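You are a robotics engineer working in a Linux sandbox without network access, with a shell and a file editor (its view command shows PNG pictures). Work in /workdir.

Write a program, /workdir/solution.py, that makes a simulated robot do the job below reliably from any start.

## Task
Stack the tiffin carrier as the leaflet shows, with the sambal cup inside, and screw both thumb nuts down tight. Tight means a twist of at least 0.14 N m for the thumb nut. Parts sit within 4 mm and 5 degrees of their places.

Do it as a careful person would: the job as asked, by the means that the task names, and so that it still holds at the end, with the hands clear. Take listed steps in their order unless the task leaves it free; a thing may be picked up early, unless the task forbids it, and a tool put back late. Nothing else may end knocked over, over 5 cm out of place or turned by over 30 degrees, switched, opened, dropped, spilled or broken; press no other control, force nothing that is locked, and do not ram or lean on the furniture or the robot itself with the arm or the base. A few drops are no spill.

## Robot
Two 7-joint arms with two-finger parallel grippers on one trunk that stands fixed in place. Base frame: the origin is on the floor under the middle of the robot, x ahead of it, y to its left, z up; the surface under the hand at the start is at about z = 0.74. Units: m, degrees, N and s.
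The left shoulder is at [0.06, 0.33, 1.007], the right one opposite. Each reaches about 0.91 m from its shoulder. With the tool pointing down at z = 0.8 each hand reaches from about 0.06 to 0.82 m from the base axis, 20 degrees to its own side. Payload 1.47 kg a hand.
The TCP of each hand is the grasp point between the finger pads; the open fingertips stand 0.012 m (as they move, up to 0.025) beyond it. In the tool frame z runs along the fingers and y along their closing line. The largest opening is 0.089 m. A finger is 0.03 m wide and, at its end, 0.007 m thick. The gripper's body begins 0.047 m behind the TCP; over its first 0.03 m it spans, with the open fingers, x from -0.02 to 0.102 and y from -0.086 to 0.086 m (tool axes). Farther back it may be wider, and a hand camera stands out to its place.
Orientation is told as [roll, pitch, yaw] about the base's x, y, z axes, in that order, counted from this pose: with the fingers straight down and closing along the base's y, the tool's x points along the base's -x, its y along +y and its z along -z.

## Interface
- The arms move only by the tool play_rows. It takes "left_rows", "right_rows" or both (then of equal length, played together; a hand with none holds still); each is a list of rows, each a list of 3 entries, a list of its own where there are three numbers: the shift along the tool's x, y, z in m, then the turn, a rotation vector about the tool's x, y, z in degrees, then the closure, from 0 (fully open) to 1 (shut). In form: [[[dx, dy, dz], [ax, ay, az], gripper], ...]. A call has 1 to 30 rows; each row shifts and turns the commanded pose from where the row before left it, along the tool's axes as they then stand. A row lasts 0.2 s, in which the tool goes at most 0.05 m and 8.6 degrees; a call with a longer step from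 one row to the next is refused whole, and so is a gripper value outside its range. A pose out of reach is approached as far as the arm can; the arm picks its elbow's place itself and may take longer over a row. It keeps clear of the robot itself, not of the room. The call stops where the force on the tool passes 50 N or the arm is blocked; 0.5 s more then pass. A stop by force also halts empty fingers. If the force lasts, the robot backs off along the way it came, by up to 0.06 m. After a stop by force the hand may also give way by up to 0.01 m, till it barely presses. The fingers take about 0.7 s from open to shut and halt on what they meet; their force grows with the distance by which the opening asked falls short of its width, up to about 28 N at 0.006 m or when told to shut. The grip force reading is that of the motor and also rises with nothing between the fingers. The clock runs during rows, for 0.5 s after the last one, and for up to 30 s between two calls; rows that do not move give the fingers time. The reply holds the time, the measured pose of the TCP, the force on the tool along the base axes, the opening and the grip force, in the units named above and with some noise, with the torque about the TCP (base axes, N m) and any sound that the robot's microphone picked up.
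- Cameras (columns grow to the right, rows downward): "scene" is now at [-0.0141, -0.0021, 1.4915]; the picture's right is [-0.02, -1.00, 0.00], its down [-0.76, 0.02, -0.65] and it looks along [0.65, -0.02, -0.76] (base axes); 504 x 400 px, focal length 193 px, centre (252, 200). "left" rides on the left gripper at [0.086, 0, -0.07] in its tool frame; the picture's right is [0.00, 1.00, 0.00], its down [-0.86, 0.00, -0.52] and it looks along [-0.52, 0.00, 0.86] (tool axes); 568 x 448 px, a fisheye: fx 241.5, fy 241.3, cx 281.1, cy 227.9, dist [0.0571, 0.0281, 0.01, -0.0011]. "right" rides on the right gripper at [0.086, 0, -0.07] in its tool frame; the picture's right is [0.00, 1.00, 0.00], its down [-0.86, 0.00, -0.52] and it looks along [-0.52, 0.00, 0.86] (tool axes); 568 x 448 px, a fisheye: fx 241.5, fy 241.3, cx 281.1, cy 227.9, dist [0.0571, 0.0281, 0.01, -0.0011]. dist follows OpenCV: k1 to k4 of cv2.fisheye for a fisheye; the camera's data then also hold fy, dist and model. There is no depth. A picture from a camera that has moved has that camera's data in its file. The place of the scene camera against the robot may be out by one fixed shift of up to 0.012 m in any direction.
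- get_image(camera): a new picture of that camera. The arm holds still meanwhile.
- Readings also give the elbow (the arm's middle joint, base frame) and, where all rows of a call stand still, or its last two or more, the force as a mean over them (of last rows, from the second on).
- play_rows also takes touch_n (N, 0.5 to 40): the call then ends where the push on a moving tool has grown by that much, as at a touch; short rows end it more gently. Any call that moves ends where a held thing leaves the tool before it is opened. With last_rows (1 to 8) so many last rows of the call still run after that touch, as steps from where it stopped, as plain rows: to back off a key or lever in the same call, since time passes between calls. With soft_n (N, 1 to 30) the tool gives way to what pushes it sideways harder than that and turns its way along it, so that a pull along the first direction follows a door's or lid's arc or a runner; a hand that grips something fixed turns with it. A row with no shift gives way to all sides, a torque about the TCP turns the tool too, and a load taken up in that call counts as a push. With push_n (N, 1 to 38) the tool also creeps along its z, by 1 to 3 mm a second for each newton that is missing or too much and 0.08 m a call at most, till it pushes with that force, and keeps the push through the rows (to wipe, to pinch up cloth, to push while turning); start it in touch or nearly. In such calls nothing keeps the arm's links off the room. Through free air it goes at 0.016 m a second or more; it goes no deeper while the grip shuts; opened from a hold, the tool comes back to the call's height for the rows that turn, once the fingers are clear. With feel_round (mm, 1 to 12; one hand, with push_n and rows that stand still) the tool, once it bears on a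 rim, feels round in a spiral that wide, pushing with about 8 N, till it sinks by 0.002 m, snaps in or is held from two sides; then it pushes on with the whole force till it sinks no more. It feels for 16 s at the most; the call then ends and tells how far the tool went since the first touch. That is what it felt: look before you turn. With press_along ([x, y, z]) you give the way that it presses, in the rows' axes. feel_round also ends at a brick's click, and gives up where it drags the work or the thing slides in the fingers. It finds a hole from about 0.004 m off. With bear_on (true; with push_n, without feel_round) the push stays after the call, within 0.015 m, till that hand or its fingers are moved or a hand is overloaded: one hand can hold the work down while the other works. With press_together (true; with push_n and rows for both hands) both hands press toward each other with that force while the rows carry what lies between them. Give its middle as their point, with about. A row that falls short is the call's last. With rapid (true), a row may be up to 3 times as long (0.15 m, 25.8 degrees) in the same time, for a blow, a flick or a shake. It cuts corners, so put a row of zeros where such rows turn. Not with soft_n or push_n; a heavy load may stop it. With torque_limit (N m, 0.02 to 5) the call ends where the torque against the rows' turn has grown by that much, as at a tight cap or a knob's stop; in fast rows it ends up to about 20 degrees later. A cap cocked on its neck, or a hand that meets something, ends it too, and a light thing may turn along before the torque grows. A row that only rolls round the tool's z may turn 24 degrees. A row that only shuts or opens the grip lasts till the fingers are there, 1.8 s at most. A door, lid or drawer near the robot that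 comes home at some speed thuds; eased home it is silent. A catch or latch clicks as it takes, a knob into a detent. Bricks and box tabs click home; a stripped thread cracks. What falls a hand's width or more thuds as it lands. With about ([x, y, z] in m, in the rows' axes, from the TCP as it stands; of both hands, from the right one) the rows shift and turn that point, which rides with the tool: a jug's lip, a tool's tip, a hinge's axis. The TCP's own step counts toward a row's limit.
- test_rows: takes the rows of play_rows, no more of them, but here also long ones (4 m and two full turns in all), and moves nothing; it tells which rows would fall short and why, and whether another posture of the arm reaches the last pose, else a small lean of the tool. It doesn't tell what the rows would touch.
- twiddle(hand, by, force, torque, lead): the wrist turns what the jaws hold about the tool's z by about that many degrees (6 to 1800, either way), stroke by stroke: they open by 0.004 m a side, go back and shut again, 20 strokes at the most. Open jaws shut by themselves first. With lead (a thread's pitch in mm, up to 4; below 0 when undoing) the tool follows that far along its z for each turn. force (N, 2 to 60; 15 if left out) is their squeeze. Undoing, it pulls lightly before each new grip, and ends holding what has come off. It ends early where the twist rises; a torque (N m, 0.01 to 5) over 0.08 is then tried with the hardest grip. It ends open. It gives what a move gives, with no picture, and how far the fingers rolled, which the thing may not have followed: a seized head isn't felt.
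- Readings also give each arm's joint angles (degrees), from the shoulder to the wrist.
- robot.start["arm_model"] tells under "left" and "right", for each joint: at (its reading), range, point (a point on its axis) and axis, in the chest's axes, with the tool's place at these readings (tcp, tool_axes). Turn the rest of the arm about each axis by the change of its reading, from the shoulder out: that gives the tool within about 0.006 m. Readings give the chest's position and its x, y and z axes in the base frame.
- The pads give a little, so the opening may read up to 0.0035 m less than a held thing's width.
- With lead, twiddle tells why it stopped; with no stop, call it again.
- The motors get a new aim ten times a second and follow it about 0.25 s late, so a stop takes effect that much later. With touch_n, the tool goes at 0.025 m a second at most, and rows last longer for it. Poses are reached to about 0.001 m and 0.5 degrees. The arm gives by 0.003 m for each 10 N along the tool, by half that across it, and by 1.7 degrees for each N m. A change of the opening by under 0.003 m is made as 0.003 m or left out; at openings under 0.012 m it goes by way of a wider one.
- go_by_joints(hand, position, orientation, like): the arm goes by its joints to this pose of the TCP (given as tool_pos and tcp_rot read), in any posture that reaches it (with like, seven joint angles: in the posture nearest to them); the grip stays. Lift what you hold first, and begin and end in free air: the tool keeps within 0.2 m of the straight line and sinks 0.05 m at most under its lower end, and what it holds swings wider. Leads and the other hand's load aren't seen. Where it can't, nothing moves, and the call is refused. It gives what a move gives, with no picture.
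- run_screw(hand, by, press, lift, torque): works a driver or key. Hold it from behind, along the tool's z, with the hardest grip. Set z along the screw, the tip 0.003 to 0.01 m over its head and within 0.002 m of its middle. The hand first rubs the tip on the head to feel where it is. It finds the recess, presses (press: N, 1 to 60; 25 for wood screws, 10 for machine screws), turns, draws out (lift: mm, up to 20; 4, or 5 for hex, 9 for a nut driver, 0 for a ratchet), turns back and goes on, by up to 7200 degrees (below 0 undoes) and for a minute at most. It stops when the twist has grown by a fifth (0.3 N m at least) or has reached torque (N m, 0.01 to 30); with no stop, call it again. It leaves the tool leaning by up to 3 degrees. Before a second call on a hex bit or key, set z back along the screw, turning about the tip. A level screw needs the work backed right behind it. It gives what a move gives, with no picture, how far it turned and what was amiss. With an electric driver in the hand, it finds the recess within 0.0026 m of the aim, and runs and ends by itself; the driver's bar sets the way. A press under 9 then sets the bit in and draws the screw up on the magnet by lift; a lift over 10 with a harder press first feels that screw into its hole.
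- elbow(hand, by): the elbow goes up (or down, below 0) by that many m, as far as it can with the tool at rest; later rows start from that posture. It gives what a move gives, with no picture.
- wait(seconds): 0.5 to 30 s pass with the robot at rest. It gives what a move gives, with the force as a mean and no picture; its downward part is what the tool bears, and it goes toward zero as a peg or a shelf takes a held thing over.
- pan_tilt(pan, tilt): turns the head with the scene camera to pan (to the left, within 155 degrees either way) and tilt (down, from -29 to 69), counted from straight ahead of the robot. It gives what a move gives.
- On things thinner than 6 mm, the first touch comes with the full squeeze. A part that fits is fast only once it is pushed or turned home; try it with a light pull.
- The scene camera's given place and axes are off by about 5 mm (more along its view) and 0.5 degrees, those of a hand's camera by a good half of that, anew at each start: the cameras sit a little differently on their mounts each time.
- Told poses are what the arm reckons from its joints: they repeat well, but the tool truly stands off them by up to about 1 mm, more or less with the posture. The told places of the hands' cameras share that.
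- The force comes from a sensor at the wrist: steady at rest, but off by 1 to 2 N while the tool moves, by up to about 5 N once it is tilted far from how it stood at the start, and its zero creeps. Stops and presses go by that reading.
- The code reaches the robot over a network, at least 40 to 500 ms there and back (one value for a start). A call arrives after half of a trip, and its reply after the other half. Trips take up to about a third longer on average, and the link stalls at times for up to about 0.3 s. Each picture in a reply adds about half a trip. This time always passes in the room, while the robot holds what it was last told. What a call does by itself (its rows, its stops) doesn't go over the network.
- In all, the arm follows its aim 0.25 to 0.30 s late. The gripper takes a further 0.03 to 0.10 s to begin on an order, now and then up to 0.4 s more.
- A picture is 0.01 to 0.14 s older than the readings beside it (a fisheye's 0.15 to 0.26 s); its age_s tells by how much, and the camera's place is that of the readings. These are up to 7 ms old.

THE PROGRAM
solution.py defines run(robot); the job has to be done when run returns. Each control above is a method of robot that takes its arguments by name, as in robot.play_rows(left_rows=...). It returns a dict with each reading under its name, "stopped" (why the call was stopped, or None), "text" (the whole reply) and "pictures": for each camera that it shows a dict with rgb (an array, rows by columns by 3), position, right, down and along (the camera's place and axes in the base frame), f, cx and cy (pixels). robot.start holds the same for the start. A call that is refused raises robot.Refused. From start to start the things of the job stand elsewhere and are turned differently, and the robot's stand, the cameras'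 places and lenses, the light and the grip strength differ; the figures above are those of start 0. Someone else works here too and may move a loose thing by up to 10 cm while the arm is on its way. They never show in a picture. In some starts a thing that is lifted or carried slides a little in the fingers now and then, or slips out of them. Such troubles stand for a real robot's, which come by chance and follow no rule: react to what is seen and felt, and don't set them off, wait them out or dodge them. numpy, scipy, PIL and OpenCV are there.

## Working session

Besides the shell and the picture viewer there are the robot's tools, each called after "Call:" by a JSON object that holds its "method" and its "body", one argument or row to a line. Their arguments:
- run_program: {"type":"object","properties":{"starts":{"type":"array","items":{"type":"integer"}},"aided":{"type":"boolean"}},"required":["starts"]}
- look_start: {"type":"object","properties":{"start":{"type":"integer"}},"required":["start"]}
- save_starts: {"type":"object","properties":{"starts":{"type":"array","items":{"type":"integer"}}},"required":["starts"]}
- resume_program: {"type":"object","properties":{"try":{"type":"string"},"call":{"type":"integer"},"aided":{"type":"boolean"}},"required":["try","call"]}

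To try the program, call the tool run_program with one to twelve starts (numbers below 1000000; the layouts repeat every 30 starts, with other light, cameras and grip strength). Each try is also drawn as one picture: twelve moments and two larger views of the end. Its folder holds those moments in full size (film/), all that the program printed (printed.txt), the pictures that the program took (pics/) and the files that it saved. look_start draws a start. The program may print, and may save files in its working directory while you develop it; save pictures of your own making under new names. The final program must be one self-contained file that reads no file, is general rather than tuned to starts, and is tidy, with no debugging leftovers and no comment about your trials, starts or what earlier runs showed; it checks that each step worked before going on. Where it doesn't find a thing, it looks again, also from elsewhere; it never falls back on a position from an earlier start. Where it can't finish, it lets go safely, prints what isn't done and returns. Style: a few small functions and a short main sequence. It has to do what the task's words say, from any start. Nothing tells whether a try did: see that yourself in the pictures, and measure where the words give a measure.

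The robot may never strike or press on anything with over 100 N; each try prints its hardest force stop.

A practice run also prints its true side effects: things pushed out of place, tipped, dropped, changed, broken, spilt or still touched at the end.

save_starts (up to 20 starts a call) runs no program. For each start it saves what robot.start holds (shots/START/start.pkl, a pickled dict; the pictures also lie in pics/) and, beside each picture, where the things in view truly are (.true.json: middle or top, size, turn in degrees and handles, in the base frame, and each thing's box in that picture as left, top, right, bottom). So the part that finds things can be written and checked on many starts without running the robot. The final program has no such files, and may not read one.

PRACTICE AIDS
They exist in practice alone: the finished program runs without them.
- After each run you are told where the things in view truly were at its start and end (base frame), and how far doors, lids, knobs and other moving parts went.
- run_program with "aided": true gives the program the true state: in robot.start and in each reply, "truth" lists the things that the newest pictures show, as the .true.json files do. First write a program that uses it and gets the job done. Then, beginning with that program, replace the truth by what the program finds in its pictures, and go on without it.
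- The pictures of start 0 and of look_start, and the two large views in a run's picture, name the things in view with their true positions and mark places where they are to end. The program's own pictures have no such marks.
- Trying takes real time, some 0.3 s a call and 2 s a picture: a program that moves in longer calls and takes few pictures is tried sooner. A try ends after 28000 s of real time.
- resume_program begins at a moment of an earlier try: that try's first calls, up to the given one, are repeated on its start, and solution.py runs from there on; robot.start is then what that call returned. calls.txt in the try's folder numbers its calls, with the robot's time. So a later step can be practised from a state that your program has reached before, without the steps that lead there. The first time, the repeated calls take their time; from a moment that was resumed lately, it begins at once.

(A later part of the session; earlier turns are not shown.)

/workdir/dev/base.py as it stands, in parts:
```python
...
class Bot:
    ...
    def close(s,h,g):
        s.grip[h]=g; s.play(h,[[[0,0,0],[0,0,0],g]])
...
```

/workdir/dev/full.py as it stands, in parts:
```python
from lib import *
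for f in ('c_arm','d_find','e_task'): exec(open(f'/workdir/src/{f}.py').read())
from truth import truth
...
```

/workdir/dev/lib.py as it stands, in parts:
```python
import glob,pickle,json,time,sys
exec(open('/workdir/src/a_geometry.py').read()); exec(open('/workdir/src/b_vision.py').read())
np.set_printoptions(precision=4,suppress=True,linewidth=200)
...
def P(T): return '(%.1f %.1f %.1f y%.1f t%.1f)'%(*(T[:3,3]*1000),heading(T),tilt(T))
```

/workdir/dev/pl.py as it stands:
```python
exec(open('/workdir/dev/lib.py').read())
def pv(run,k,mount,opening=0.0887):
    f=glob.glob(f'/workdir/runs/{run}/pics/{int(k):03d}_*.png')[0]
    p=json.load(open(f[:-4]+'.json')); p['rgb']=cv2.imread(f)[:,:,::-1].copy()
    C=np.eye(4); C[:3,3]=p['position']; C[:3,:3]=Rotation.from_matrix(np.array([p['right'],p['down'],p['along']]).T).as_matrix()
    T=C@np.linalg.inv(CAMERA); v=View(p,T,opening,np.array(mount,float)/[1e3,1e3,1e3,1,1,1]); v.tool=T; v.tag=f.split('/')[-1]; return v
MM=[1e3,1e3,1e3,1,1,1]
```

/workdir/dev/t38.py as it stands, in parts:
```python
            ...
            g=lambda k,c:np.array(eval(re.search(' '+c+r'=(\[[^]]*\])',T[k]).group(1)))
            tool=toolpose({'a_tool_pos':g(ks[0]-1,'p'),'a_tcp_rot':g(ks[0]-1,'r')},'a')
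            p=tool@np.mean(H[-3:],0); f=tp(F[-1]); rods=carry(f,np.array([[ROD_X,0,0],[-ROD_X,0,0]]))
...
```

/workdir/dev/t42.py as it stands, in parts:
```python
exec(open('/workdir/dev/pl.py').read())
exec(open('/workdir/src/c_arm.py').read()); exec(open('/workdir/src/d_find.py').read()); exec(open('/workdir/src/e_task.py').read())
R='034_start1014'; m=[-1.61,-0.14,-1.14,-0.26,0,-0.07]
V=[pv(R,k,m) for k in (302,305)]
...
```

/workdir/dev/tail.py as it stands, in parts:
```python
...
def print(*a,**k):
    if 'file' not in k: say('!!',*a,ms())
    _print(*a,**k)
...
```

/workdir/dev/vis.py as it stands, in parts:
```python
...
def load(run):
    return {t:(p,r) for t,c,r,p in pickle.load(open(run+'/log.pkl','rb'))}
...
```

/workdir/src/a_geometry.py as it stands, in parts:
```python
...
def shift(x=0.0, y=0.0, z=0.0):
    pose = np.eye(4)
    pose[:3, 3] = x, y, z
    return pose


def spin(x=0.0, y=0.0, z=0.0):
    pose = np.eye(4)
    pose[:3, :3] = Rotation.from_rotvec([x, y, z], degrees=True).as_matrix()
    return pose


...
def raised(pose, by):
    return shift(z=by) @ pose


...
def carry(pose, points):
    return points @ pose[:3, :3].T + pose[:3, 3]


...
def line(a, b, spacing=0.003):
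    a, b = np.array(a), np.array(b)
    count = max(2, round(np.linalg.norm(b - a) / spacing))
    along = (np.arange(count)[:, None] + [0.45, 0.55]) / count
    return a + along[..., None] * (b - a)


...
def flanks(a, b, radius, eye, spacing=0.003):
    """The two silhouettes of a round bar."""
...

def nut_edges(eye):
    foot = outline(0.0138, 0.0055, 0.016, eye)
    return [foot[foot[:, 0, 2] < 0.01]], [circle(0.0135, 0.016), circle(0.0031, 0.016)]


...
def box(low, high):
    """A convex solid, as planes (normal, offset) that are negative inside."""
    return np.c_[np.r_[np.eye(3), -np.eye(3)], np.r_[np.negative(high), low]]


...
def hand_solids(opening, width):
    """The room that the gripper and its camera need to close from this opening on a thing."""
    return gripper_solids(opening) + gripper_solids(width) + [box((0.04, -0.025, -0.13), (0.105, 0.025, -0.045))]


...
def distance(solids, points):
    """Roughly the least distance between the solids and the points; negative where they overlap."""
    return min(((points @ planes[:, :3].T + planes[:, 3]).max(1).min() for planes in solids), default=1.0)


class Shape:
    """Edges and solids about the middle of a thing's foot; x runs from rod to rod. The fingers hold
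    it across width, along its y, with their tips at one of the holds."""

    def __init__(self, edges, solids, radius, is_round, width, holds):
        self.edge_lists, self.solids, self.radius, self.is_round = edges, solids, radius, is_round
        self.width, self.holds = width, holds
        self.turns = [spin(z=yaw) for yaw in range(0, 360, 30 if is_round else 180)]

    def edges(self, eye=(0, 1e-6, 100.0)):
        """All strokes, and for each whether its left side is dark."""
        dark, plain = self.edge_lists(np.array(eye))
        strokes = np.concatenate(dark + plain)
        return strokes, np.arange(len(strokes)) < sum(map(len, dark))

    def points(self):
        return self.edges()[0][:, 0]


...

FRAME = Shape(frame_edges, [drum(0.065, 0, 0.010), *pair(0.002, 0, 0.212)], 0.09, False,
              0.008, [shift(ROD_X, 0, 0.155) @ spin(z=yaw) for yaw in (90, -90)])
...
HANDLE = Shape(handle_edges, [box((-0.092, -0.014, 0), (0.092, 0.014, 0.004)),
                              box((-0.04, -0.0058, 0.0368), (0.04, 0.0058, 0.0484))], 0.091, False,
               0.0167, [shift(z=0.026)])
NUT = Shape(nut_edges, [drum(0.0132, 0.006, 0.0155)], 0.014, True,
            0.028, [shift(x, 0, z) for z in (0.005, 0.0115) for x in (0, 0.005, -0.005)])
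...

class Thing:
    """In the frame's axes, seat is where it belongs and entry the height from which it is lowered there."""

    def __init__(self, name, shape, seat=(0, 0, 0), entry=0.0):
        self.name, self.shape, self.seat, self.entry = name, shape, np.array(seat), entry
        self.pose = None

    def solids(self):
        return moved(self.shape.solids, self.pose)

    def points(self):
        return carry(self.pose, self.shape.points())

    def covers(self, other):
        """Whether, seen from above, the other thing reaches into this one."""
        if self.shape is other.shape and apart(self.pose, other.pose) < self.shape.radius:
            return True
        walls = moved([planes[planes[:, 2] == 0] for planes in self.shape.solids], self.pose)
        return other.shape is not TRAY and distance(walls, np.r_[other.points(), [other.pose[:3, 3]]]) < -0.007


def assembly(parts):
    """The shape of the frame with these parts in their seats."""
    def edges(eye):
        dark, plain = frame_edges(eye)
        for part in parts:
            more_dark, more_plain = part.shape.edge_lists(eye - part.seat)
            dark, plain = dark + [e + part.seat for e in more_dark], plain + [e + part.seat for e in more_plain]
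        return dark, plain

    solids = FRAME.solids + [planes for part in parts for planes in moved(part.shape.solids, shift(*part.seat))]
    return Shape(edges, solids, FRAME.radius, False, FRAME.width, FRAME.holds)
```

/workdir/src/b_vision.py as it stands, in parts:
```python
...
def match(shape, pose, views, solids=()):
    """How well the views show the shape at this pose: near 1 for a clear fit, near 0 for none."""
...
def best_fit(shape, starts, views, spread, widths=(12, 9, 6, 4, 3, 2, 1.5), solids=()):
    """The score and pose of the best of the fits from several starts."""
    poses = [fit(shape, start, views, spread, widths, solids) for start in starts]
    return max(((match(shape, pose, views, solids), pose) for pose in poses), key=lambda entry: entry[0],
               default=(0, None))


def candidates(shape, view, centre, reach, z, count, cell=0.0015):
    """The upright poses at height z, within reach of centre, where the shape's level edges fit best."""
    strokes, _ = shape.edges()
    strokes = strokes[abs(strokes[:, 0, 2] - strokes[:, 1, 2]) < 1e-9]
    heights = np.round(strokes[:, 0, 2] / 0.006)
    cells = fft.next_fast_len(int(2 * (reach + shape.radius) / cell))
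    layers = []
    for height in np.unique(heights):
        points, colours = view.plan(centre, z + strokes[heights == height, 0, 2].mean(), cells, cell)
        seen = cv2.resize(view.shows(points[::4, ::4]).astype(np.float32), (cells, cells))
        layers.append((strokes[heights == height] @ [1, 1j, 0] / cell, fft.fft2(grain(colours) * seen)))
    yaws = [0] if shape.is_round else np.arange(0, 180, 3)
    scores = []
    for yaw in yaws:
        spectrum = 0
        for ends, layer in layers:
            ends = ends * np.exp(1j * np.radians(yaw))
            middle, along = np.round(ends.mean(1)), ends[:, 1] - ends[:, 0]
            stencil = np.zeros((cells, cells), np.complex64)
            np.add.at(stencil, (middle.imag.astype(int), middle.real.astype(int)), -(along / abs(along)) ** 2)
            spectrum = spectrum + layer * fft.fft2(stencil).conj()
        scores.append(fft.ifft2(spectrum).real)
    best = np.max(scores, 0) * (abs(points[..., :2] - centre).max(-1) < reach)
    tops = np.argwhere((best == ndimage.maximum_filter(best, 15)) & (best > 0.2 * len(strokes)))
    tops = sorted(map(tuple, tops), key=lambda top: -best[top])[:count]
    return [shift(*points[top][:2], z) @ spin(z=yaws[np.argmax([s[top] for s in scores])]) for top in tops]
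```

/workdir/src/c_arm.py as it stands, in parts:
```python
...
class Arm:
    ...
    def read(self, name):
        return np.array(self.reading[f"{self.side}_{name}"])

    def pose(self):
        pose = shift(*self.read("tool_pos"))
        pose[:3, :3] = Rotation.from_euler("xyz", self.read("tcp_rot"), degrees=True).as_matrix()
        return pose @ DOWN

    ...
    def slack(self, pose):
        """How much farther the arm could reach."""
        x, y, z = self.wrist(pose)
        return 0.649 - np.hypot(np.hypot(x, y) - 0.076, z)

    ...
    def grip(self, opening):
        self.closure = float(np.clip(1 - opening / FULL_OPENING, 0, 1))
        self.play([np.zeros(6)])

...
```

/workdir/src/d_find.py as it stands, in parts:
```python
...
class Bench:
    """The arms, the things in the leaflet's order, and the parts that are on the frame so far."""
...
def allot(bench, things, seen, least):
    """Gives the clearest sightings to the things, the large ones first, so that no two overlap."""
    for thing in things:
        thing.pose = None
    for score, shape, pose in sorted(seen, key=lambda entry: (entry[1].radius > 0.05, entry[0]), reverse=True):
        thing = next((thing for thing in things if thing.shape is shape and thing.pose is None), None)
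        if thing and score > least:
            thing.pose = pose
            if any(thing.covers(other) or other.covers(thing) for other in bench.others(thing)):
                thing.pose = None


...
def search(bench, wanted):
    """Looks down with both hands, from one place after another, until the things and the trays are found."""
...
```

Call:
{"method": "run_program", "body": {
  "starts": [300,303,307,311],
  "aided": true
}}

```text
start 300: the program ran to its end; ended at 316 s after 180 calls; force stops 0; side effects: pressed on hall door leaf with the arm or base; picture: runs/036_start300/film.png
truly, at the start (base frame, m): carrier frame middle [0.552, -0.076, 0.847], turned -154.0 degrees; green tiffin tin middle [0.639, -0.425, 0.773], turned 5.0 degrees; yellow tiffin tin middle [0.594, 0.285, 0.773], turned 2.0 degrees; red tiffin tin middle [0.601, 0.135, 0.773], turned 2.0 degrees; sambal cup middle [0.478, 0.205, 0.761], turned -178.0 degrees; tiffin lid middle [0.666, -0.279, 0.76], turned -176.0 degrees; carrying handle middle [0.507, -0.348, 0.769], turned -85.0 degrees; thumb nut middle [0.464, 0.29, 0.752], turned -178.0 degrees; thumb nut middle [0.471, 0.12, 0.752], turned -178.0 degrees; beige tray middle [0.563, 0.209, 0.747], turned -88.0 degrees; tiffin leaflet middle [0.854, 0.261, 0.873], turned -87.0 degrees
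truly, at the end (base frame, m): carrier frame middle [0.552, -0.076, 0.847], turned -154.0 degrees; green tiffin tin middle [0.639, -0.425, 0.773], turned 5.0 degrees; yellow tiffin tin middle [0.594, 0.285, 0.773], turned 2.0 degrees; red tiffin tin middle [0.601, 0.135, 0.773], turned 2.0 degrees; sambal cup middle [0.484, 0.218, 0.761], turned -176.0 degrees; tiffin lid middle [0.666, -0.279, 0.76], turned -176.0 degrees; carrying handle middle [0.472, -0.353, 0.758], turned -83.0 degrees; thumb nut middle [0.464, 0.29, 0.752], turned -178.0 degrees; thumb nut middle [0.471, 0.12, 0.752], turned -178.0 degrees; beige tray middle [0.563, 0.209, 0.747], turned -88.0 degrees; cream tray middle [0.604, -0.36, 0.747], turned -85.0 degrees; tiffin leaflet middle [0.854, 0.261, 0.873], turned -87.0 degrees
Not done: put on the green tin, put on the yellow tin, put on the red tin, put on the sambal cup, put on the lid, put on the handle, put on the first thumb nut, put on the second thumb nut, tighten the first thumb nut, tighten the second thumb nut

start 303: the program ran to its end; ended at 533 s after 311 calls; force stops 0; side effects: none; picture: runs/036_start303/film.png
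truly, at the start (base frame, m): carrier frame middle [0.649, -0.058, 0.847], turned 133.0 degrees; green tiffin tin middle [0.722, -0.415, 0.773], turned -4.0 degrees; yellow tiffin tin middle [0.712, 0.295, 0.773], turned 1.0 degrees; red tiffin tin middle [0.714, 0.145, 0.773], turned 1.0 degrees; sambal cup middle [0.593, 0.219, 0.761], turned -179.0 degrees; tiffin lid middle [0.755, -0.274, 0.76], turned 176.0 degrees; carrying handle middle [0.602, -0.319, 0.769], turned -94.0 degrees; thumb nut middle [0.582, 0.304, 0.752], turned -179.0 degrees; thumb nut middle [0.584, 0.134, 0.752], turned -179.0 degrees; beige tray middle [0.678, 0.22, 0.747], turned -89.0 degrees; cream tray middle [0.696, -0.345, 0.747], turned -94.0 degrees
truly, at the end (base frame, m): carrier frame middle [0.649, -0.058, 0.847], turned 133.0 degrees; green tiffin tin middle [0.722, -0.415, 0.773], turned -4.0 degrees; yellow tiffin tin middle [0.712, 0.295, 0.773], turned 1.0 degrees; red tiffin tin middle [0.725, 0.102, 0.78], turned 0.0 degrees; sambal cup middle [0.597, 0.256, 0.761], turned 173.0 degrees; tiffin lid middle [0.76, -0.277, 0.76], turned -180.0 degrees; carrying handle middle [0.646, -0.322, 0.754], turned -95.0 degrees; thumb nut middle [0.621, 0.307, 0.758], turned -52.0 degrees; thumb nut middle [0.582, 0.138, 0.752], turned -179.0 degrees; beige tray middle [0.678, 0.22, 0.747], turned -89.0 degrees; cream tray middle [0.696, -0.345, 0.747], turned -94.0 degrees; hall door lever middle [0.189, 0.572, 1.021], turned to -0.0 degrees (shut 0.0, open 40.0)
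truly, parts that move: hall door lever turns from 0 (shut) to 40 (open) degrees: -0 at the start, -0 to -0 on the way, -0 at the end
Not done: put on the green tin, put on the yellow tin, put on the red tin, put on the sambal cup, put on the lid, put on the handle, put on the first thumb nut, put on the second thumb nut, tighten the first thumb nut, tighten the second thumb nut

start 307: the program ran to its end; ended at 454 s after 285 calls; force stops 0; side effects: none; picture: runs/036_start307/film.png
truly, at the start (base frame, m): carrier frame middle [0.634, -0.008, 0.847], turned 59.0 degrees; green tiffin tin middle [0.655, -0.37, 0.773], turned -3.0 degrees; yellow tiffin tin middle [0.665, 0.345, 0.773], turned 0.0 degrees; red tiffin tin middle [0.665, 0.195, 0.773], turned 0.0 degrees; sambal cup middle [0.545, 0.27, 0.761], turned -180.0 degrees; tiffin lid middle [0.687, -0.228, 0.76], turned 177.0 degrees; carrying handle middle [0.534, -0.276, 0.769], turned -93.0 degrees; thumb nut middle [0.515, 0.44, 0.748], turned -91.0 degrees; thumb nut middle [0.535, 0.185, 0.752], turned 180.0 degrees; cream tray middle [0.628, -0.301, 0.747], turned -93.0 degrees; beige tray middle [0.63, 0.27, 0.747], turned -90.0 degrees; hall door lever middle [0.139, 0.622, 1.021], turned to -0.0 degrees (shut 0.0, open 40.0)
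truly, at the end (base frame, m): carrier frame middle [0.634, -0.008, 0.847], turned 59.0 degrees; green tiffin tin middle [0.655, -0.37, 0.773], turned -3.0 degrees; yellow tiffin tin middle [0.665, 0.347, 0.773], turned 0.0 degrees; red tiffin tin middle [0.665, 0.195, 0.773], turned 0.0 degrees; sambal cup middle [0.55, 0.275, 0.761], turned 174.0 degrees; tiffin lid middle [0.685, -0.228, 0.76], turned 178.0 degrees; carrying handle middle [0.554, -0.333, 0.769], turned -86.0 degrees; thumb nut middle [0.515, 0.442, 0.748], turned -96.0 degrees; thumb nut middle [0.542, 0.187, 0.752], turned 168.0 degrees; cream tray middle [0.628, -0.301, 0.747], turned -93.0 degrees; beige tray middle [0.63, 0.27, 0.747], turned -90.0 degrees
truly, parts that move: hall door lever turns from 0 (shut) to 40 (open) degrees: -0 at the start, -0 to -0 on the way, -0 at the end
Not done: put on the green tin, put on the yellow tin, put on the red tin, put on the sambal cup, put on the lid, put on the handle, put on the first thumb nut, put on the second thumb nut, tighten the first thumb nut, tighten the second thumb nut

start 311: the program ran to its end; ended at 776 s after 382 calls; force stops 0; side effects: none; picture: runs/036_start311/film.png
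truly, at the start (base frame, m): carrier frame middle [0.733, 0.019, 0.847], turned -96.0 degrees; green tiffin tin middle [0.711, -0.325, 0.773], turned 5.0 degrees; yellow tiffin tin middle [0.702, 0.392, 0.773], turned 3.0 degrees; red tiffin tin middle [0.71, 0.242, 0.773], turned 3.0 degrees; sambal cup middle [0.586, 0.31, 0.761], turned -177.0 degrees; tiffin lid middle [0.725, -0.18, 0.76], turned -175.0 degrees; carrying handle middle [0.58, -0.247, 0.769], turned -85.0 degrees; thumb nut middle [0.703, 0.484, 0.748], turned -177.0 degrees; thumb nut middle [0.581, 0.225, 0.752], turned -177.0 degrees; beige tray middle [0.671, 0.315, 0.747], turned -87.0 degrees
truly, at the end (base frame, m): carrier frame middle [0.733, 0.019, 0.847], turned -96.0 degrees; green tiffin tin middle [0.711, -0.325, 0.773], turned 5.0 degrees; yellow tiffin tin middle [0.702, 0.392, 0.773], turned 3.0 degrees; red tiffin tin middle [0.711, 0.252, 0.773], turned 5.0 degrees; sambal cup middle [0.586, 0.315, 0.761], turned 166.0 degrees; tiffin lid middle [0.722, -0.184, 0.76], turned -174.0 degrees; carrying handle middle [0.586, -0.248, 0.769], turned -97.0 degrees; thumb nut middle [0.705, 0.483, 0.748], turned -180.0 degrees; thumb nut middle [0.581, 0.238, 0.752], turned -167.0 degrees; beige tray middle [0.671, 0.314, 0.747], turned -87.0 degrees; cream tray middle [0.676, -0.259, 0.747], turned -85.0 degrees
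truly, parts that move: hall door lever turns from 0 (shut) to 40 (open) degrees: -0 at the start, -0 to -0 on the way, -0 at the end
Not done: put on the green tin, put on the yellow tin, put on the red tin, put on the sambal cup, put on the lid, put on the handle, put on the first thumb nut, put on the second thumb nut, tighten the first thumb nut, tighten the second thumb nut
```

```bash
cd /workdir; grep -h "DROP" runs/036_start*/dev.txt | cut -c1-140
```

```text
#35 DROP handle 6drop moved [0.003 0.003] tilt 0 [0.744, 0.794] -84.0
#54 DROP handle 9drop moved [-0.041 -0.002] tilt 88 [0.744, 0.772] -83.0
#74 DROP sambal cup 12drop moved [0.003 0.   ] tilt 0 [0.744, 0.778] -177.0
#93 DROP sambal cup 15drop moved [-0.001 -0.009] tilt 0 [0.744, 0.778] -177.0
#112 DROP sambal cup 18drop moved [0.001 0.002] tilt 0 [0.744, 0.778] -176.0
#130 DROP sambal cup 21drop moved [0.006 0.003] tilt 0 [0.744, 0.778] -176.0
#148 DROP sambal cup 24drop moved [-0.001  0.005] tilt 0 [0.744, 0.778] -176.0
#149 DROP fail first thumb nut stopped in row 2 (left hand): the arm was blocked (forearm on something outside); the commanded pose is now t
#150 DROP fail second thumb nut stopped in row 2 (left hand): the arm was blocked (forearm on something outside); the commanded pose is now 
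#151 DROP fail lid stopped in row 2 (left hand): the arm was blocked (forearm on something outside); the commanded pose is now the measured 
#152 DROP fail red tin stopped in row 2 (left hand): the arm was blocked (forearm on something outside); the commanded pose is now the measu
#35 DROP handle 6drop moved [ 0.042 -0.005] tilt 97 [0.739, 0.77] -95.0
#55 DROP sambal cup 9drop moved [-0.002  0.003] tilt 0 [0.744, 0.778] 179.0
#73 DROP sambal cup 12drop moved [-0.005  0.003] tilt 0 [0.744, 0.778] 177.0
#92 DROP sambal cup 15drop moved [0.006 0.001] tilt 0 [0.744, 0.778] 172.0
#110 DROP sambal cup 18drop moved [0.    0.022] tilt 0 [0.744, 0.778] 161.0
#129 DROP sambal cup 21drop moved [ 0.004 -0.001] tilt 0 [0.744, 0.778] 172.0
#148 DROP first thumb nut 24drop moved [0.002 0.002] tilt 0 [0.744, 0.76] -180.0
#166 DROP first thumb nut 27drop moved [0.033 0.002] tilt 90 [0.739, 0.777] -52.0
#185 DROP second thumb nut 30drop moved [-0. -0.] tilt 0 [0.744, 0.76] -179.0
#204 DROP second thumb nut 33drop moved [-0.004  0.001] tilt 0 [0.744, 0.76] -179.0
#224 DROP lid 36drop moved [-0.    -0.002] tilt 0 [0.744, 0.776] -178.0
#244 DROP lid 39drop moved [-0.001 -0.001] tilt 0 [0.744, 0.776] -180.0
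#264 DROP red tin 42drop moved [ 0.003 -0.013] tilt 2 [0.744, 0.806] 0.0
#284 DROP red tin 45drop moved [ 0.006 -0.033] tilt 7 [0.743, 0.816] 0.0
#29 DROP fail handle the fingers do not close on the handle
#53 DROP sambal cup 8drop moved [-0.001 -0.   ] tilt 0 [0.744, 0.778] 180.0
#71 DROP sambal cup 11drop moved [-0.002  0.001] tilt 0 [0.744, 0.778] 180.0
#90 DROP sambal cup 14drop moved [0.002 0.   ] tilt 0 [0.744, 0.778] 179.0
#108 DROP sambal cup 17drop moved [-0.  0.] tilt 0 [0.744, 0.778] 177.0
#127 DROP sambal cup 20drop moved [ 0.002 -0.001] tilt 0 [0.744, 0.778] 174.0
#146 DROP first thumb nut 23drop moved [-0.002 -0.01 ] tilt 0 [0.744, 0.76] 175.0
#165 DROP first thumb nut 26drop moved [0.006 0.01 ] tilt 0 [0.744, 0.76] 168.0
#184 DROP second thumb nut 29drop moved [0.001 0.   ] tilt 0 [0.74, 0.756] -92.0
#203 DROP second thumb nut 32drop moved [ 0.002 -0.   ] tilt 0 [0.74, 0.756] -96.0
#223 DROP lid 35drop moved [-0.005 -0.001] tilt 0 [0.744, 0.776] 178.0
#242 DROP lid 38drop moved [-0.005 -0.   ] tilt 0 [0.744, 0.776] 178.0
#255 DROP fail red tin the fingers do not go round the red tin
#42 DROP handle 8drop moved [ 0.    -0.001] tilt 0 [0.744, 0.794] -85.0
#61 DROP handle 11drop moved [-0.003 -0.001] tilt 0 [0.744, 0.794] -89.0
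#79 DROP handle 14drop moved [ 0.001 -0.   ] tilt 0 [0.744, 0.794] -92.0
#97 DROP handle 17drop moved [-0.    -0.001] tilt 0 [0.744, 0.794] -95.0
#116 DROP handle 20drop moved [ 0.003 -0.   ] tilt 0 [0.744, 0.794] -97.0
#135 DROP sambal cup 23drop moved [-0.002  0.001] tilt 0 [0.744, 0.778] -177.0
#154 DROP sambal cup 26drop moved [-0.005 -0.004] tilt 0 [0.744, 0.778] -177.0
#173 DROP sambal cup 29drop moved [0.003 0.   ] tilt 0 [0.744, 0.778] -177.0
#192 DROP sambal cup 32drop moved [-0.008  0.005] tilt 0 [0.744, 0.778] 179.0
#211 DROP sambal cup 35drop moved [-0.003  0.003] tilt 0 [0.744, 0.778] 166.0
#230 DROP first thumb nut 38drop moved [-0.004 -0.   ] tilt 0 [0.744, 0.76] -177.0
#248 DROP first thumb nut 41drop moved [-0.001  0.013] tilt 0 [0.744, 0.76] -167.0
#267 DROP second thumb nut 44drop moved [ 0.004 -0.002] tilt 0 [0.74, 0.756] -178.0
#286 DROP second thumb nut 47drop moved [-0.002  0.001] tilt 0 [0.74, 0.756] -180.0
#306 DROP lid 50drop moved [-0.002 -0.002] tilt 0 [0.744, 0.776] -175.0
#325 DROP lid 53drop moved [-0.003 -0.001] tilt 0 [0.744, 0.776] -174.0
#344 DROP red tin 56drop moved [-0.006 -0.015] tilt 2 [0.743, 0.806] 8.0
#362 DROP red tin 59drop moved [-0.003  0.021] tilt 0 [0.744, 0.802] 5.0
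```

```bash
cd /workdir && grep -v "^      |" runs/036_start300/trace.txt | awk '$1>=55 && $1<=156' | grep -v "get_image\|wait" | sed -E 's/ F=.* o=/ o=/; s/\{[^}]*\}//; s/ g=[0-9.]+//' | cut -c1-215 | awk 'NR<=14 || NR>52'
```

```text
55 go_by_joints r n=0  t=103.4 p=[0.4803, -0.3721, 1.0496] r=[-0.2, -0.3, 174.1] o=0.0887 J=[-5.4, -10.8, -0.4, 114.9, 0.1, 76.2, 0.1] e=[0.056, -0.3299, 1.305] 
56 go_by_joints l n=0  t=105.4 p=[0.4771, 0.2074, 1.0255] r=[0.1, 7.9, 179.9] o=0.0887 J=[-19.7, -17.4, 33.1, 124.2, 8.7, 63.0, 9.3] e=[0.0268, 0.2878, 1.3] 
59 go_by_joints l n=0  t=108.1 p=[0.4781, 0.2077, 1.0252] r=[-0.1, 0.1, -177.5] o=0.0887 J=[0.6, -8.6, 14.7, 116.4, 2.2, 71.9, 17.0] e=[0.066, 0.3171, 1.3037] 
60 play_rows l n=5  t=109.7 p=[0.4778, 0.2077, 0.8469] r=[-0.1, -0.1, -177.5] o=0.0887 J=[1.2, 4.1, 15.2, 133.9, -1.7, 42.3, 20.2] e=[0.131, 0.3149, 1.296] 
63 play_rows l n=1  t=112.0 p=[0.4778, 0.2077, 0.846] r=[-0.1, 0.0, -177.5] o=0.0648 J=[1.2, 4.2, 15.2, 134.0, -1.8, 42.0, 20.2] e=[0.131, 0.3149, 1.296] 
64 play_rows l n=1  t=112.8 p=[0.4774, 0.2075, 0.8271] r=[0.4, -0.1, -177.0] o=0.0648 J=[1.2, 6.5, 15.0, 135.0, -2.0, 38.7, 20.7] e=[0.143, 0.3149, 1.2919] 
66 play_rows l n=1  t=114.7 p=[0.4773, 0.2075, 0.826] r=[-0.1, 0.0, -177.5] o=0.0648 J=[1.4, 6.7, 15.0, 135.0, -2.9, 38.6, 21.0] e=[0.1439, 0.314, 1.292] 
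67 play_rows l n=8  t=116.8 p=[0.4775, 0.208, 0.7864] r=[-0.1, 0.0, -177.5] o=0.0648 J=[2.0, 12.3, 14.0, 136.0, -5.7, 32.2, 23.0] e=[0.1722, 0.3131, 1.2819] 
68 play_rows l n=1  t=118.3 p=[0.4778, 0.208, 0.7862] r=[-0.1, 0.0, -177.5] o=0.0515 J=[2.0, 12.4, 14.0, 136.0, -5.8, 32.2, 23.1] e=[0.1722, 0.3131, 1.2819] 
69 play_rows l n=1  t=119.1 p=[0.4767, 0.2076, 0.8159] r=[-0.1, -0.1, -177.5] o=0.0515 J=[1.6, 8.0, 14.7, 135.4, -3.5, 37.1, 21.5] e=[0.1501, 0.3139, 1.2899] 
70 play_rows l n=6  t=120.9 p=[0.4771, 0.2078, 1.0255] r=[-0.1, 0.0, -177.5] o=0.0639 J=[1.3, -8.7, 14.1, 116.4, 2.1, 72.1, 17.1] e=[0.066, 0.3169, 1.3039] 
71 play_rows l n=1  t=122.1 p=[0.4773, 0.208, 1.0262] r=[-0.1, 0.0, -177.5] o=0.0887 J=[1.3, -8.7, 14.0, 116.3, 2.1, 72.2, 17.0] e=[0.066, 0.3169, 1.3039] 
75 go_by_joints l n=0  t=127.0 p=[0.4771, 0.2082, 1.0253] r=[0.0, 7.9, -177.0] o=0.0887 J=[-16.1, -16.7, 30.1, 124.1, 6.8, 63.0, 13.9] e=[0.028, 0.2932, 1.301] 
78 go_by_joints l n=0  t=129.4 p=[0.4775, 0.2111, 1.025] r=[0.0, 7.9, -177.5] o=0.0887 J=[-21.3, -17.7, 34.3, 124.1, 8.8, 63.2, 11.4] e=[0.026, 0.285, 1.299] 
144 play_rows l n=6  t=204.9 p=[0.4782, 0.2123, 0.9119] r=[-0.6, 16.4, -177.1] o=0.0645 J=[-98.0, 24.4, 117.3, 141.5, -43.8, 42.7, 52.7] e=[0.0922, 0.4351, 1.284] stopped in row 5 (left hand): the arm was blocked; t
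145 play_rows l n=1  t=205.9 p=[0.4777, 0.212, 0.9113] r=[-0.5, 16.3, -177.1] o=0.0887 J=[-97.9, 24.4, 117.2, 141.5, -43.7, 42.7, 52.7] e=[0.0929, 0.4349, 1.2841] 
149 play_rows l n=3  t=211.9 p=[0.4783, 0.2137, 0.9163] r=[-1.5, 16.2, -177.7] o=0.0887 J=[-101.5, 22.6, 121.0, 141.1, -40.8, 43.0, 50.3] e=[0.0871, 0.425, 1.288] stopped in row 2 (left hand): the arm was blocked (f
150 play_rows l n=3  t=213.4 p=[0.4784, 0.2127, 0.9343] r=[-1.5, 16.2, -177.8] o=0.0887 J=[-101.9, 25.0, 123.1, 139.6, -40.8, 46.8, 50.2] e=[0.0829, 0.4351, 1.2851] stopped in row 2 (left hand): the arm was blocked 
151 play_rows l n=3  t=215.2 p=[0.4783, 0.2115, 0.9467] r=[-2.5, 16.4, -178.5] o=0.0887 J=[-105.5, 24.0, 127.7, 138.5, -38.3, 48.4, 48.2] e=[0.0761, 0.428, 1.2879] stopped in row 2 (left hand): the arm was blocked (
152 play_rows l n=2  t=217.6 p=[0.4786, 0.2104, 0.9842] r=[-3.7, 17.0, -179.2] o=0.0887 J=[-108.4, 25.6, 133.5, 134.7, -36.5, 54.8, 46.5] e=[0.0661, 0.4309, 1.2872] stopped in row 2 (left hand): the arm was blocked 
153 play_rows l n=2  t=218.6 p=[0.4777, 0.209, 1.0245] r=[-4.0, 17.1, -179.3] o=0.0887 J=[-107.6, 28.0, 135.9, 129.8, -35.6, 62.0, 45.5] e=[0.063, 0.44, 1.2829] 
154 go_by_joints l n=0  t=221.5 p=[0.5659, 0.3281, 1.0533] r=[0.0, 22.0, 179.8] o=0.0887 J=[-27.6, -12.2, 25.8, 122.0, 7.9, 47.3, -5.6] e=[0.0562, 0.302, 1.3031] 
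```

View /workdir/runs/036_start300/film.png

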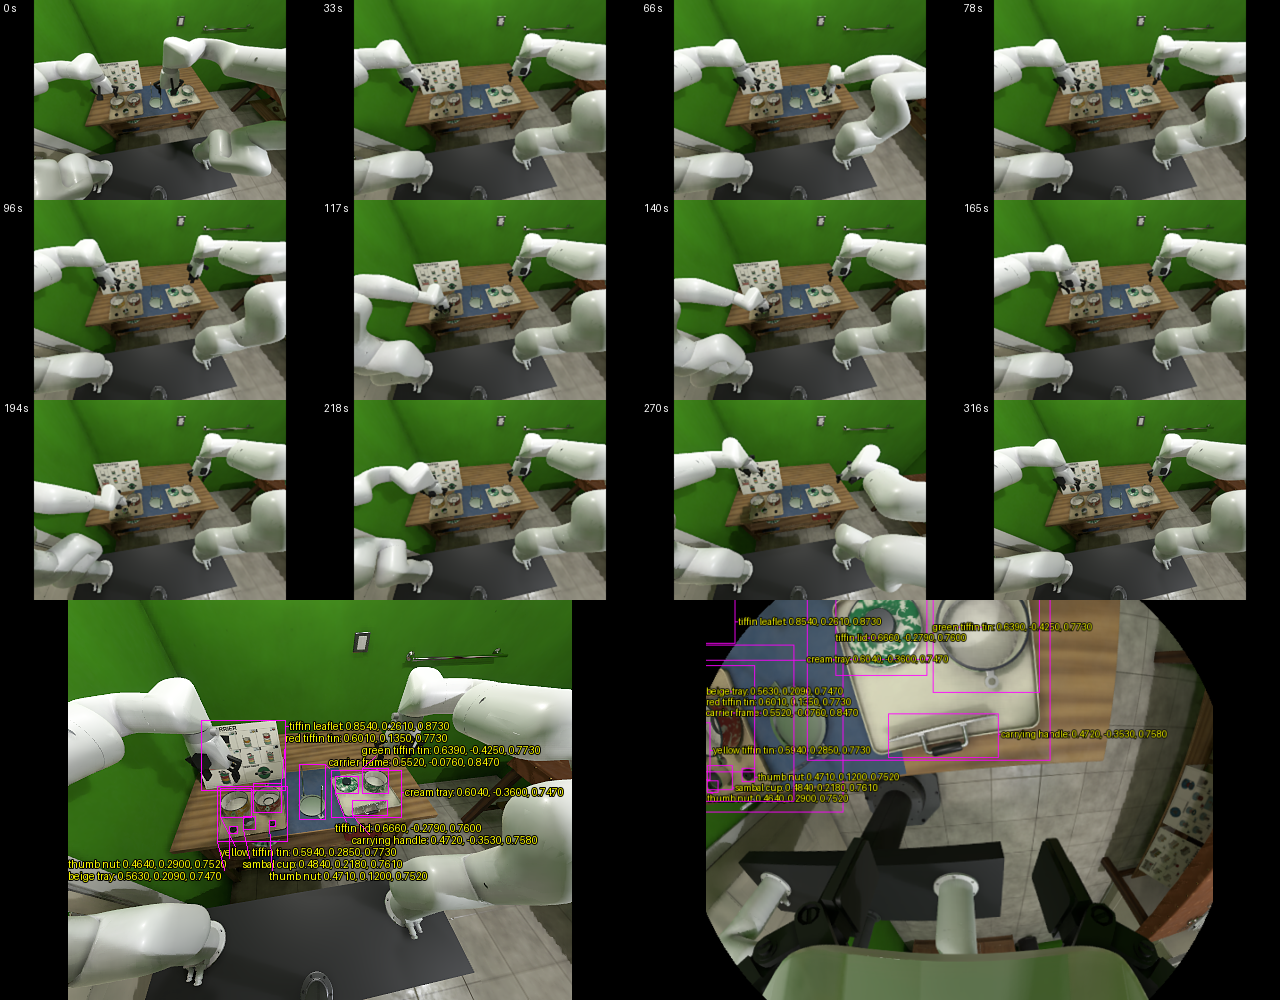

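```bash
cd /workdir && grep -v "^      |" runs/036_start300/trace.txt | awk '$1>=112 && $1<=144' | grep -v "get_image\|wait" | sed -E 's/ F=.* o=/ o=/; s/\{[^}]*\}//; s/ g=[0-9.]+//' | cut -c1-175; python3 - <<'E'
import glob,re
mx={}
for f in sorted(glob.glob('/workdir/runs/0[23][0-9]_*/trace.txt')):
    if int(f.split('/')[3][:3])<27: continue
    for l in open(f):
        m=re.match(r'(\d+) (\w+) ([lr]) .*p=(\[[^\]]*\]) r=(\[[^\]]*\]).*J=(\[[^\]]*\]) e=(\[[^\]]*\])',l)
        if m:
            e=eval(m[7]); k=(f.split('/')[3],m[3])
            if abs(e[1])>mx.get(k,(0,))[0]: mx[k]=(abs(e[1]),m[1],m[2],m[4],m[5],m[6])
for s in 'lr':
    for k,v in sorted(((k,v) for k,v in mx.items() if k[1]==s),key=lambda kv:-kv[1][0])[:5]: print(k,*v)
E
```

```text
113 go_by_joints l n=0  t=169.8 p=[0.4755, 0.2045, 1.0253] r=[-0.2, 7.9, -176.1] o=0.0887 J=[-15.6, -16.7, 30.3, 124.0, 6.4, 63.1, 15.6] e=[0.0279, 0.293, 1.301] 
116 go_by_joints l n=0  t=172.1 p=[0.4762, 0.2079, 1.0251] r=[-0.2, 7.9, -177.4] o=0.0887 J=[-20.6, -17.7, 34.2, 124.2, 8.5, 63.2, 12.3] e=[0.026, 0.286, 1.2989] 
117 play_rows l n=5  t=173.6 p=[0.4764, 0.2074, 0.8458] r=[0.3, 7.8, -177.2] o=0.0887 J=[-21.6, 0.0, 38.7, 141.4, -4.7, 31.2, 23.7] e=[0.1101, 0.3151, 1.3] 
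120 play_rows l n=1  t=176.0 p=[0.4766, 0.2075, 0.846] r=[0.3, 8.0, -177.2] o=0.0648 J=[-21.6, -0.1, 38.6, 141.5, -4.6, 31.0, 23.6] e=[0.1101, 0.314, 1.3001] 
121 play_rows l n=1  t=176.8 p=[0.476, 0.207, 0.8254] r=[-0.2, 8.1, -177.3] o=0.0648 J=[-21.2, 3.7, 38.0, 142.1, -11.0, 27.8, 28.7] e=[0.1279, 0.322, 1.297] 
123 play_rows l n=8  t=180.0 p=[0.4758, 0.2073, 0.7861] r=[-0.2, 8.1, -177.3] o=0.0648 J=[-18.1, 11.1, 33.1, 142.4, -23.4, 22.1, 38.1] e=[0.1641, 0.3341, 1.286] 
124 play_rows l n=1  t=181.5 p=[0.4766, 0.207, 0.7867] r=[0.3, 8.1, -177.4] o=0.0515 J=[-18.6, 11.2, 33.5, 142.5, -22.4, 21.7, 36.9] e=[0.1641, 0.3341, 1.286] 
125 play_rows l n=1  t=182.3 p=[0.4763, 0.2067, 0.8166] r=[0.3, 8.1, -177.4] o=0.0515 J=[-21.2, 5.4, 37.6, 142.5, -12.8, 26.0, 29.7] e=[0.1362, 0.325, 1.2949] 
126 play_rows l n=6  t=184.1 p=[0.4754, 0.2065, 1.0265] r=[0.1, 8.2, -177.4] o=0.0645 J=[-22.0, -18.5, 35.4, 124.4, 9.6, 63.1, 11.5] e=[0.023, 0.2819, 1.2979] 
127 play_rows l n=1  t=185.3 p=[0.4765, 0.2061, 1.0261] r=[0.1, 8.1, -177.4] o=0.0887 J=[-22.0, -18.1, 35.5, 124.1, 9.3, 63.2, 11.7] e=[0.0252, 0.2831, 1.2989] 
131 go_by_joints l n=0  t=190.2 p=[0.4791, 0.2095, 1.0247] r=[-0.2, 16.1, -176.0] o=0.0887 J=[-33.8, -28.7, 45.3, 130.9, 19.4, 55.4, 5.6] e=[-0.009, 0.2392, 1.2819] 
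134 go_by_joints l n=0  t=192.6 p=[0.4796, 0.2124, 1.0251] r=[-0.2, 16.2, -177.5] o=0.0887 J=[-33.2, -28.5, 44.3, 131.2, 19.4, 55.1, 3.6] e=[-0.0092, 0.2411, 1.2819] 
135 play_rows l n=5  t=194.3 p=[0.479, 0.2125, 0.8456] r=[0.3, 15.8, -177.4] o=0.0887 J=[-47.9, -5.9, 65.6, 147.9, 0.2, 19.7, 20.8] e=[0.0899, 0.291, 1.3007] 
138 play_rows l n=1  t=196.7 p=[0.4788, 0.2125, 0.8456] r=[0.3, 15.8, -177.4] o=0.0648 J=[-47.8, -5.9, 65.6, 147.9, 0.3, 19.6, 20.7] e=[0.0899, 0.291, 1.3007] 
139 play_rows l n=1  t=197.6 p=[0.4788, 0.2117, 0.8249] r=[-0.3, 16.0, -177.0] o=0.0648 J=[-57.6, 4.2, 72.1, 147.1, -29.1, 18.5, 43.7] e=[0.1219, 0.335, 1.298] 
141 play_rows l n=8  t=200.8 p=[0.4793, 0.2125, 0.7855] r=[-0.2, 15.9, -177.0] o=0.0648 J=[-39.9, 15.0, 51.0, 144.2, -56.2, 18.0, 64.3] e=[0.169, 0.3678, 1.281] 
142 play_rows l n=1  t=202.3 p=[0.4794, 0.2124, 0.7857] r=[-0.2, 15.9, -177.0] o=0.0515 J=[-39.8, 15.0, 50.9, 144.2, -56.3, 18.0, 64.4] e=[0.169, 0.3679, 1.2819] 
143 play_rows l n=1  t=203.1 p=[0.4789, 0.2128, 0.8152] r=[-0.2, 15.9, -177.0] o=0.0515 J=[-50.4, 7.3, 63.7, 146.6, -37.0, 18.2, 49.5] e=[0.135, 0.346, 1.295] 
144 play_rows l n=6  t=204.9 p=[0.4782, 0.2123, 0.9119] r=[-0.6, 16.4, -177.1] o=0.0645 J=[-98.0, 24.4, 117.3, 141.5, -43.8, 42.7, 52.7] e=[0.0922, 0.4351, 1.284] stopped in r
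('036_start300', 'l') 0.44 153 play_rows [0.4777, 0.209, 1.0245] [-4.0, 17.1, -179.3] [-107.6, 28.0, 135.9, 129.8, -35.6, 62.0, 45.5]
('036_start311', 'l') 0.401 283 play_rows [0.7063, 0.4918, 1.0096] [0.1, 8.0, 93.4] [-9.6, 56.2, -29.7, 27.3, 32.3, 102.0, -108.2]
('030_start248', 'l') 0.3932 380 play_rows [0.7458, 0.5383, 0.8002] [0.0, -0.5, -90.2] [-7.3, 70.5, -29.4, 37.5, 28.9, 76.6, 64.5]
('030_start251', 'l') 0.3699 387 play_rows [0.7009, 0.4879, 1.0243] [-0.3, -0.1, -86.9] [-3.1, 49.3, -29.7, 38.1, 22.2, 96.5, 72.1]
('030_start247', 'l') 0.3653 419 play_rows [0.515, 0.4449, 0.7694] [0.0, -0.1, -90.0] [-13.5, 19.3, -0.7, 128.8, 0.5, 31.9, 75.4]
('030_start243', 'r') 0.367 62 go_by_joints [0.7077, -0.4751, 1.0251] [0.0, 0.1, 176.4] [-2.1, 50.9, -31.3, 35.4, 24.0, 97.4, -16.2]
('031_start254', 'r') 0.365 77 play_rows [0.7058, -0.4775, 1.0249] [0.3, 0.0, -178.9] [-2.1, 49.7, -30.0, 37.4, 22.3, 96.3, -21.0]
('027_start224', 'r') 0.3649 52 go_by_joints [0.7064, -0.4782, 1.0246] [0.1, 0.2, -178.6] [-1.9, 49.9, -31.0, 37.4, 23.3, 96.3, -21.6]
('028_start227', 'r') 0.353 284 go_by_joints [0.5673, -0.3894, 1.053] [0.1, 21.7, 173.5] [19.0, -10.9, -23.9, 120.8, -6.7, 47.6, 4.8]
('028_start43', 'r') 0.353 276 go_by_joints [0.5673, -0.3912, 1.0526] [0.0, 21.7, 173.0] [18.5, -10.8, -23.7, 120.8, -6.6, 47.5, 4.9]
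```

```bash
cd /workdir && cat > dev/t43.py <<'E'
exec(open('/workdir/dev/pl.py').read())
for f in 'c_arm','d_find','e_task': exec(open(f'/workdir/src/{f}.py').read())
import re
R='034_start1014'; m=[-1.35,1.46,-4.72,-0.37,0.14,0.11]
class Rb: start={}
b=Bench(Rb); A=assembly(b.parts)
V=[pv(R,k,m) for k in (559,562)]
F=best_fit(A,[shift(x,.055,.74)@spin(z=y) for y in (95,100,105,110) for x in (.55,.56,.57)],V,[.005,.005,0,0,0,3]); print(F[0],P(F[1]))
v=pv(R,570,m); print('hover tool',P(v.tool))
pts=carry(F[1],A.points()); hand=hand_solids(0.041,0.028)
for dz in (-0.06,-0.03,0,0.03,0.06,0.09,0.12): print(dz,'%.4f'%distance(hand,carry(np.linalg.inv(raised(v.tool,dz)),pts)))
# leaning grasps so far
rows=[]
for f in sorted(glob.glob('/workdir/runs/0[23]*/dev.txt')):
    if not 27<=int(f.split('/')[3][:3])<=35: continue
    T={l.split()[0]:l for l in open(f.replace('dev.txt','trace.txt')) if l[0]!=' '}
    for l in open(f):
        q=re.match(r'#(\d+)  took (.*) (left|right) .* t([\d.]+)\)',l)
        if q and float(q[4])>1:
            t=T[q[1]]; J=eval(re.search(r'J=(\[[^\]]*\])',t)[1]); p=eval(re.search(r'p=(\[[^\]]*\])',t)[1]); r=eval(re.search(r' r=(\[[^\]]*\])',t)[1])
            a=b.arms[q[3]=='right']; a.reading={q[3]+'_tool_pos':p,q[3]+'_tcp_rot':r}
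            rows.append((round(a.slack(a.pose()),3),J[5],q[2],q[4],f.split('/')[3]))
print(len(rows)); [print(r) for r in sorted(rows,reverse=True)[:12]]
print([t for t in json.load(open('/workdir/shots/0/pics/000_scene.true.json'))['things'] if 'handle' in t['name']])
E
python3 dev/t43.py
```

```text
0.47548420941642644 (556.9 52.5 740.0 y108.0 t0.0)
hover tool (532.5 240.8 833.1 y89.6 t0.7)
-0.06 0.0003
-0.03 -0.0001
0 -0.0053
0.03 -0.0057
0.06 0.0021
0.09 0.0188
0.12 0.0482
6
(np.float64(0.279), 20.6, 'first thumb nut', '8.0', '029_start239')
(np.float64(0.277), 21.3, 'first thumb nut', '8.0', '027_start209')
(np.float64(0.056), 52.2, 'frame', '16.0', '030_start251')
(np.float64(0.041), 52.1, 'lid', '8.0', '030_start248')
(np.float64(0.032), 67.7, 'frame', '16.0', '028_start231')
(np.float64(0.03), 68.4, 'frame', '16.0', '031_start261')
[{'name': 'carrying handle', 'centre': [0.507, -0.348, 0.769], 'size': [0.182, 0.026, 0.051], 'yaw': -85.0, 'tilt': 0, 'foot_top_z': [0.744, 0.794], 'box': [305, 212, 345, 224]}]
```

```bash
cd /workdir && cp -r src src_v1 && python3 - <<'E'
import re
def sub(f,a,b,n=1):
    s=open(f).read(); assert s.count(a)==n,(f,a,s.count(a)); open(f,'w').write(s.replace(a,b))
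G='src/a_geometry.py'; V='src/b_vision.py'; F='src/d_find.py'; T='src/e_task.py'
sub(G,'''def nut_edges(eye):''','''def fallen_edges(eye):
    """The handle on its side, about the edge of its plate; y runs from the plate to the grip."""
    dark = [flanks((-0.025, 0.0426, 0.0105), (0.025, 0.0426, 0.0105), 0.0083, eye, 0.0012)]
    plain = [line((-0.09, y, z), (0.09, y, z), 0.006) for y in (0, 0.0043) for z in (0.001, 0.0256)]
    for s in (1, -1):
        plain += [flanks((s * 0.036, 0.010, 0.012), (s * 0.036, 0.034, 0.012), 0.0039, eye, 0.002)]
    return dark, plain


def nut_edges(eye):''')
sub(G,'''[box((0.04, -0.025, -0.13), (0.105, 0.025, -0.045))]''','''[box((0.04, -0.035, -0.13), (0.115, 0.035, -0.045))]''')
sub(G,'''    """Edges and solids about the middle of a thing's foot; x runs from rod to rod. The fingers hold
    it across width, along its y, with their tips at one of the holds."""

    def __init__(self, edges, solids, radius, is_round, width, holds):
        self.edge_lists, self.solids, self.radius, self.is_round = edges, solids, radius, is_round
        self.width, self.holds = width, holds
        self.turns = [spin(z=yaw) for yaw in range(0, 360, 30 if is_round else 180)]
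''','''    """Edges and solids about the middle of a thing's foot; x runs from rod to rod. It looks the same after
    a turn by period. The fingers hold it across width, with their tips at one of the holds, along whose y they close."""

    def __init__(self, edges, solids, radius, period, width, holds):
        self.edge_lists, self.solids, self.radius, self.period = edges, solids, radius, period
        self.width, self.holds, self.is_round = width, holds, period == ROUND
        self.turns = [spin(z=yaw) for yaw in range(0, 360, period)]
''')
s=open(G).read(); i=s.index('FRAME = Shape('); j=s.index('class Thing:')
blk=s[i:j].replace('False','180').replace('True','ROUND')
blk=blk.replace('NUT = Shape(','''FALLEN = Shape(fallen_edges, [box((-0.091, 0.0003, 0), (0.091, 0.004, 0.025))], 0.095, 360,
               0.004, [shift(0, 0.002, 0.015) @ spin(z=yaw) for yaw in (0, 180)])
FALLEN_POSTS = Shape(fallen_edges, FALLEN.solids, FALLEN.radius, 360, 0.080, [shift(0, 0.027, 0.004) @ spin(z=-90)])
NUT = Shape(''')
open(G,'w').write(s[:i]+'ROUND = 30\n'+blk+s[j:])
sub(G,'''        self.pose = None

    def solids(self):''','''        self.shapes, self.pose = [shape, FALLEN] if shape is HANDLE else [shape], None

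    def solids(self):''')
sub(G,'FRAME.radius, False, FRAME.width','FRAME.radius, FRAME.period, FRAME.width')
sub(V,'np.arange(0, 180, 3)','np.arange(0, shape.period, 3)')
sub(F,'''        thing.pose = None
    for score, shape, pose in sorted''','''        thing.shape, thing.pose = thing.shapes[0], None
    for score, shape, pose in sorted''')
E
grep -n "thing.shape\|frame.shape" src/d_find.py; sed -n '/^ROUND/,/^class Thing/p' src/a_geometry.py
```

```text
71:        thing.shape, thing.pose = thing.shapes[0], None
73:        thing = next((thing for thing in things if thing.shape is shape and thing.pose is None), None)
108:            for shape in {thing.shape for thing in things}:
111:        sort_tins(bench, [thing for thing in wanted if thing.shape is TIN], views)
125:    shape = thing.shape
209:        bench.frame.shape = assembly(bench.stacked)
ROUND = 30
FRAME = Shape(frame_edges, [drum(0.065, 0, 0.010), *pair(0.002, 0, 0.212)], 0.09, 180,
              0.008, [shift(ROD_X, 0, 0.155) @ spin(z=yaw) for yaw in (90, -90)])
TIN = Shape(tin_edges, [drum(0.0615, 0, 0.055), *pair(0.0105, 0.041, 0.0533)], 0.088, 180,
            0.0064, [shift(0, y, 0.028) for y in (0.0605, -0.0605)])
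CUP = Shape(cup_edges, [drum(0.024, 0, 0.033)], 0.026, ROUND, 0.0516, [shift(z=0.020)])
LID = Shape(lid_edges, [drum(0.061, 0, 0.0065), drum(0.05, 0, 0.014), drum(0.024, 0, 0.031)], 0.0625, ROUND,
            0.0497, [shift(z=0.021)])
HANDLE = Shape(handle_edges, [box((-0.092, -0.014, 0), (0.092, 0.014, 0.004)),
                              box((-0.04, -0.0058, 0.0368), (0.04, 0.0058, 0.0484))], 0.091, 180,
               0.0167, [shift(z=0.026)])
FALLEN = Shape(fallen_edges, [box((-0.091, 0.0003, 0), (0.091, 0.004, 0.025))], 0.095, 360,
               0.004, [shift(0, 0.002, 0.015) @ spin(z=yaw) for yaw in (0, 180)])
FALLEN_POSTS = Shape(fallen_edges, FALLEN.solids, FALLEN.radius, 360, 0.080, [shift(0, 0.027, 0.004) @ spin(z=-90)])
NUT = Shape(nut_edges, [drum(0.0132, 0.006, 0.0155)], 0.014, ROUND,
            0.028, [shift(x, 0, z) for z in (0.005, 0.0115) for x in (0, 0.005, -0.005)])
TRAY = Shape(tray_edges, [], 0.2, 180, 0, [])


class Thing:
```

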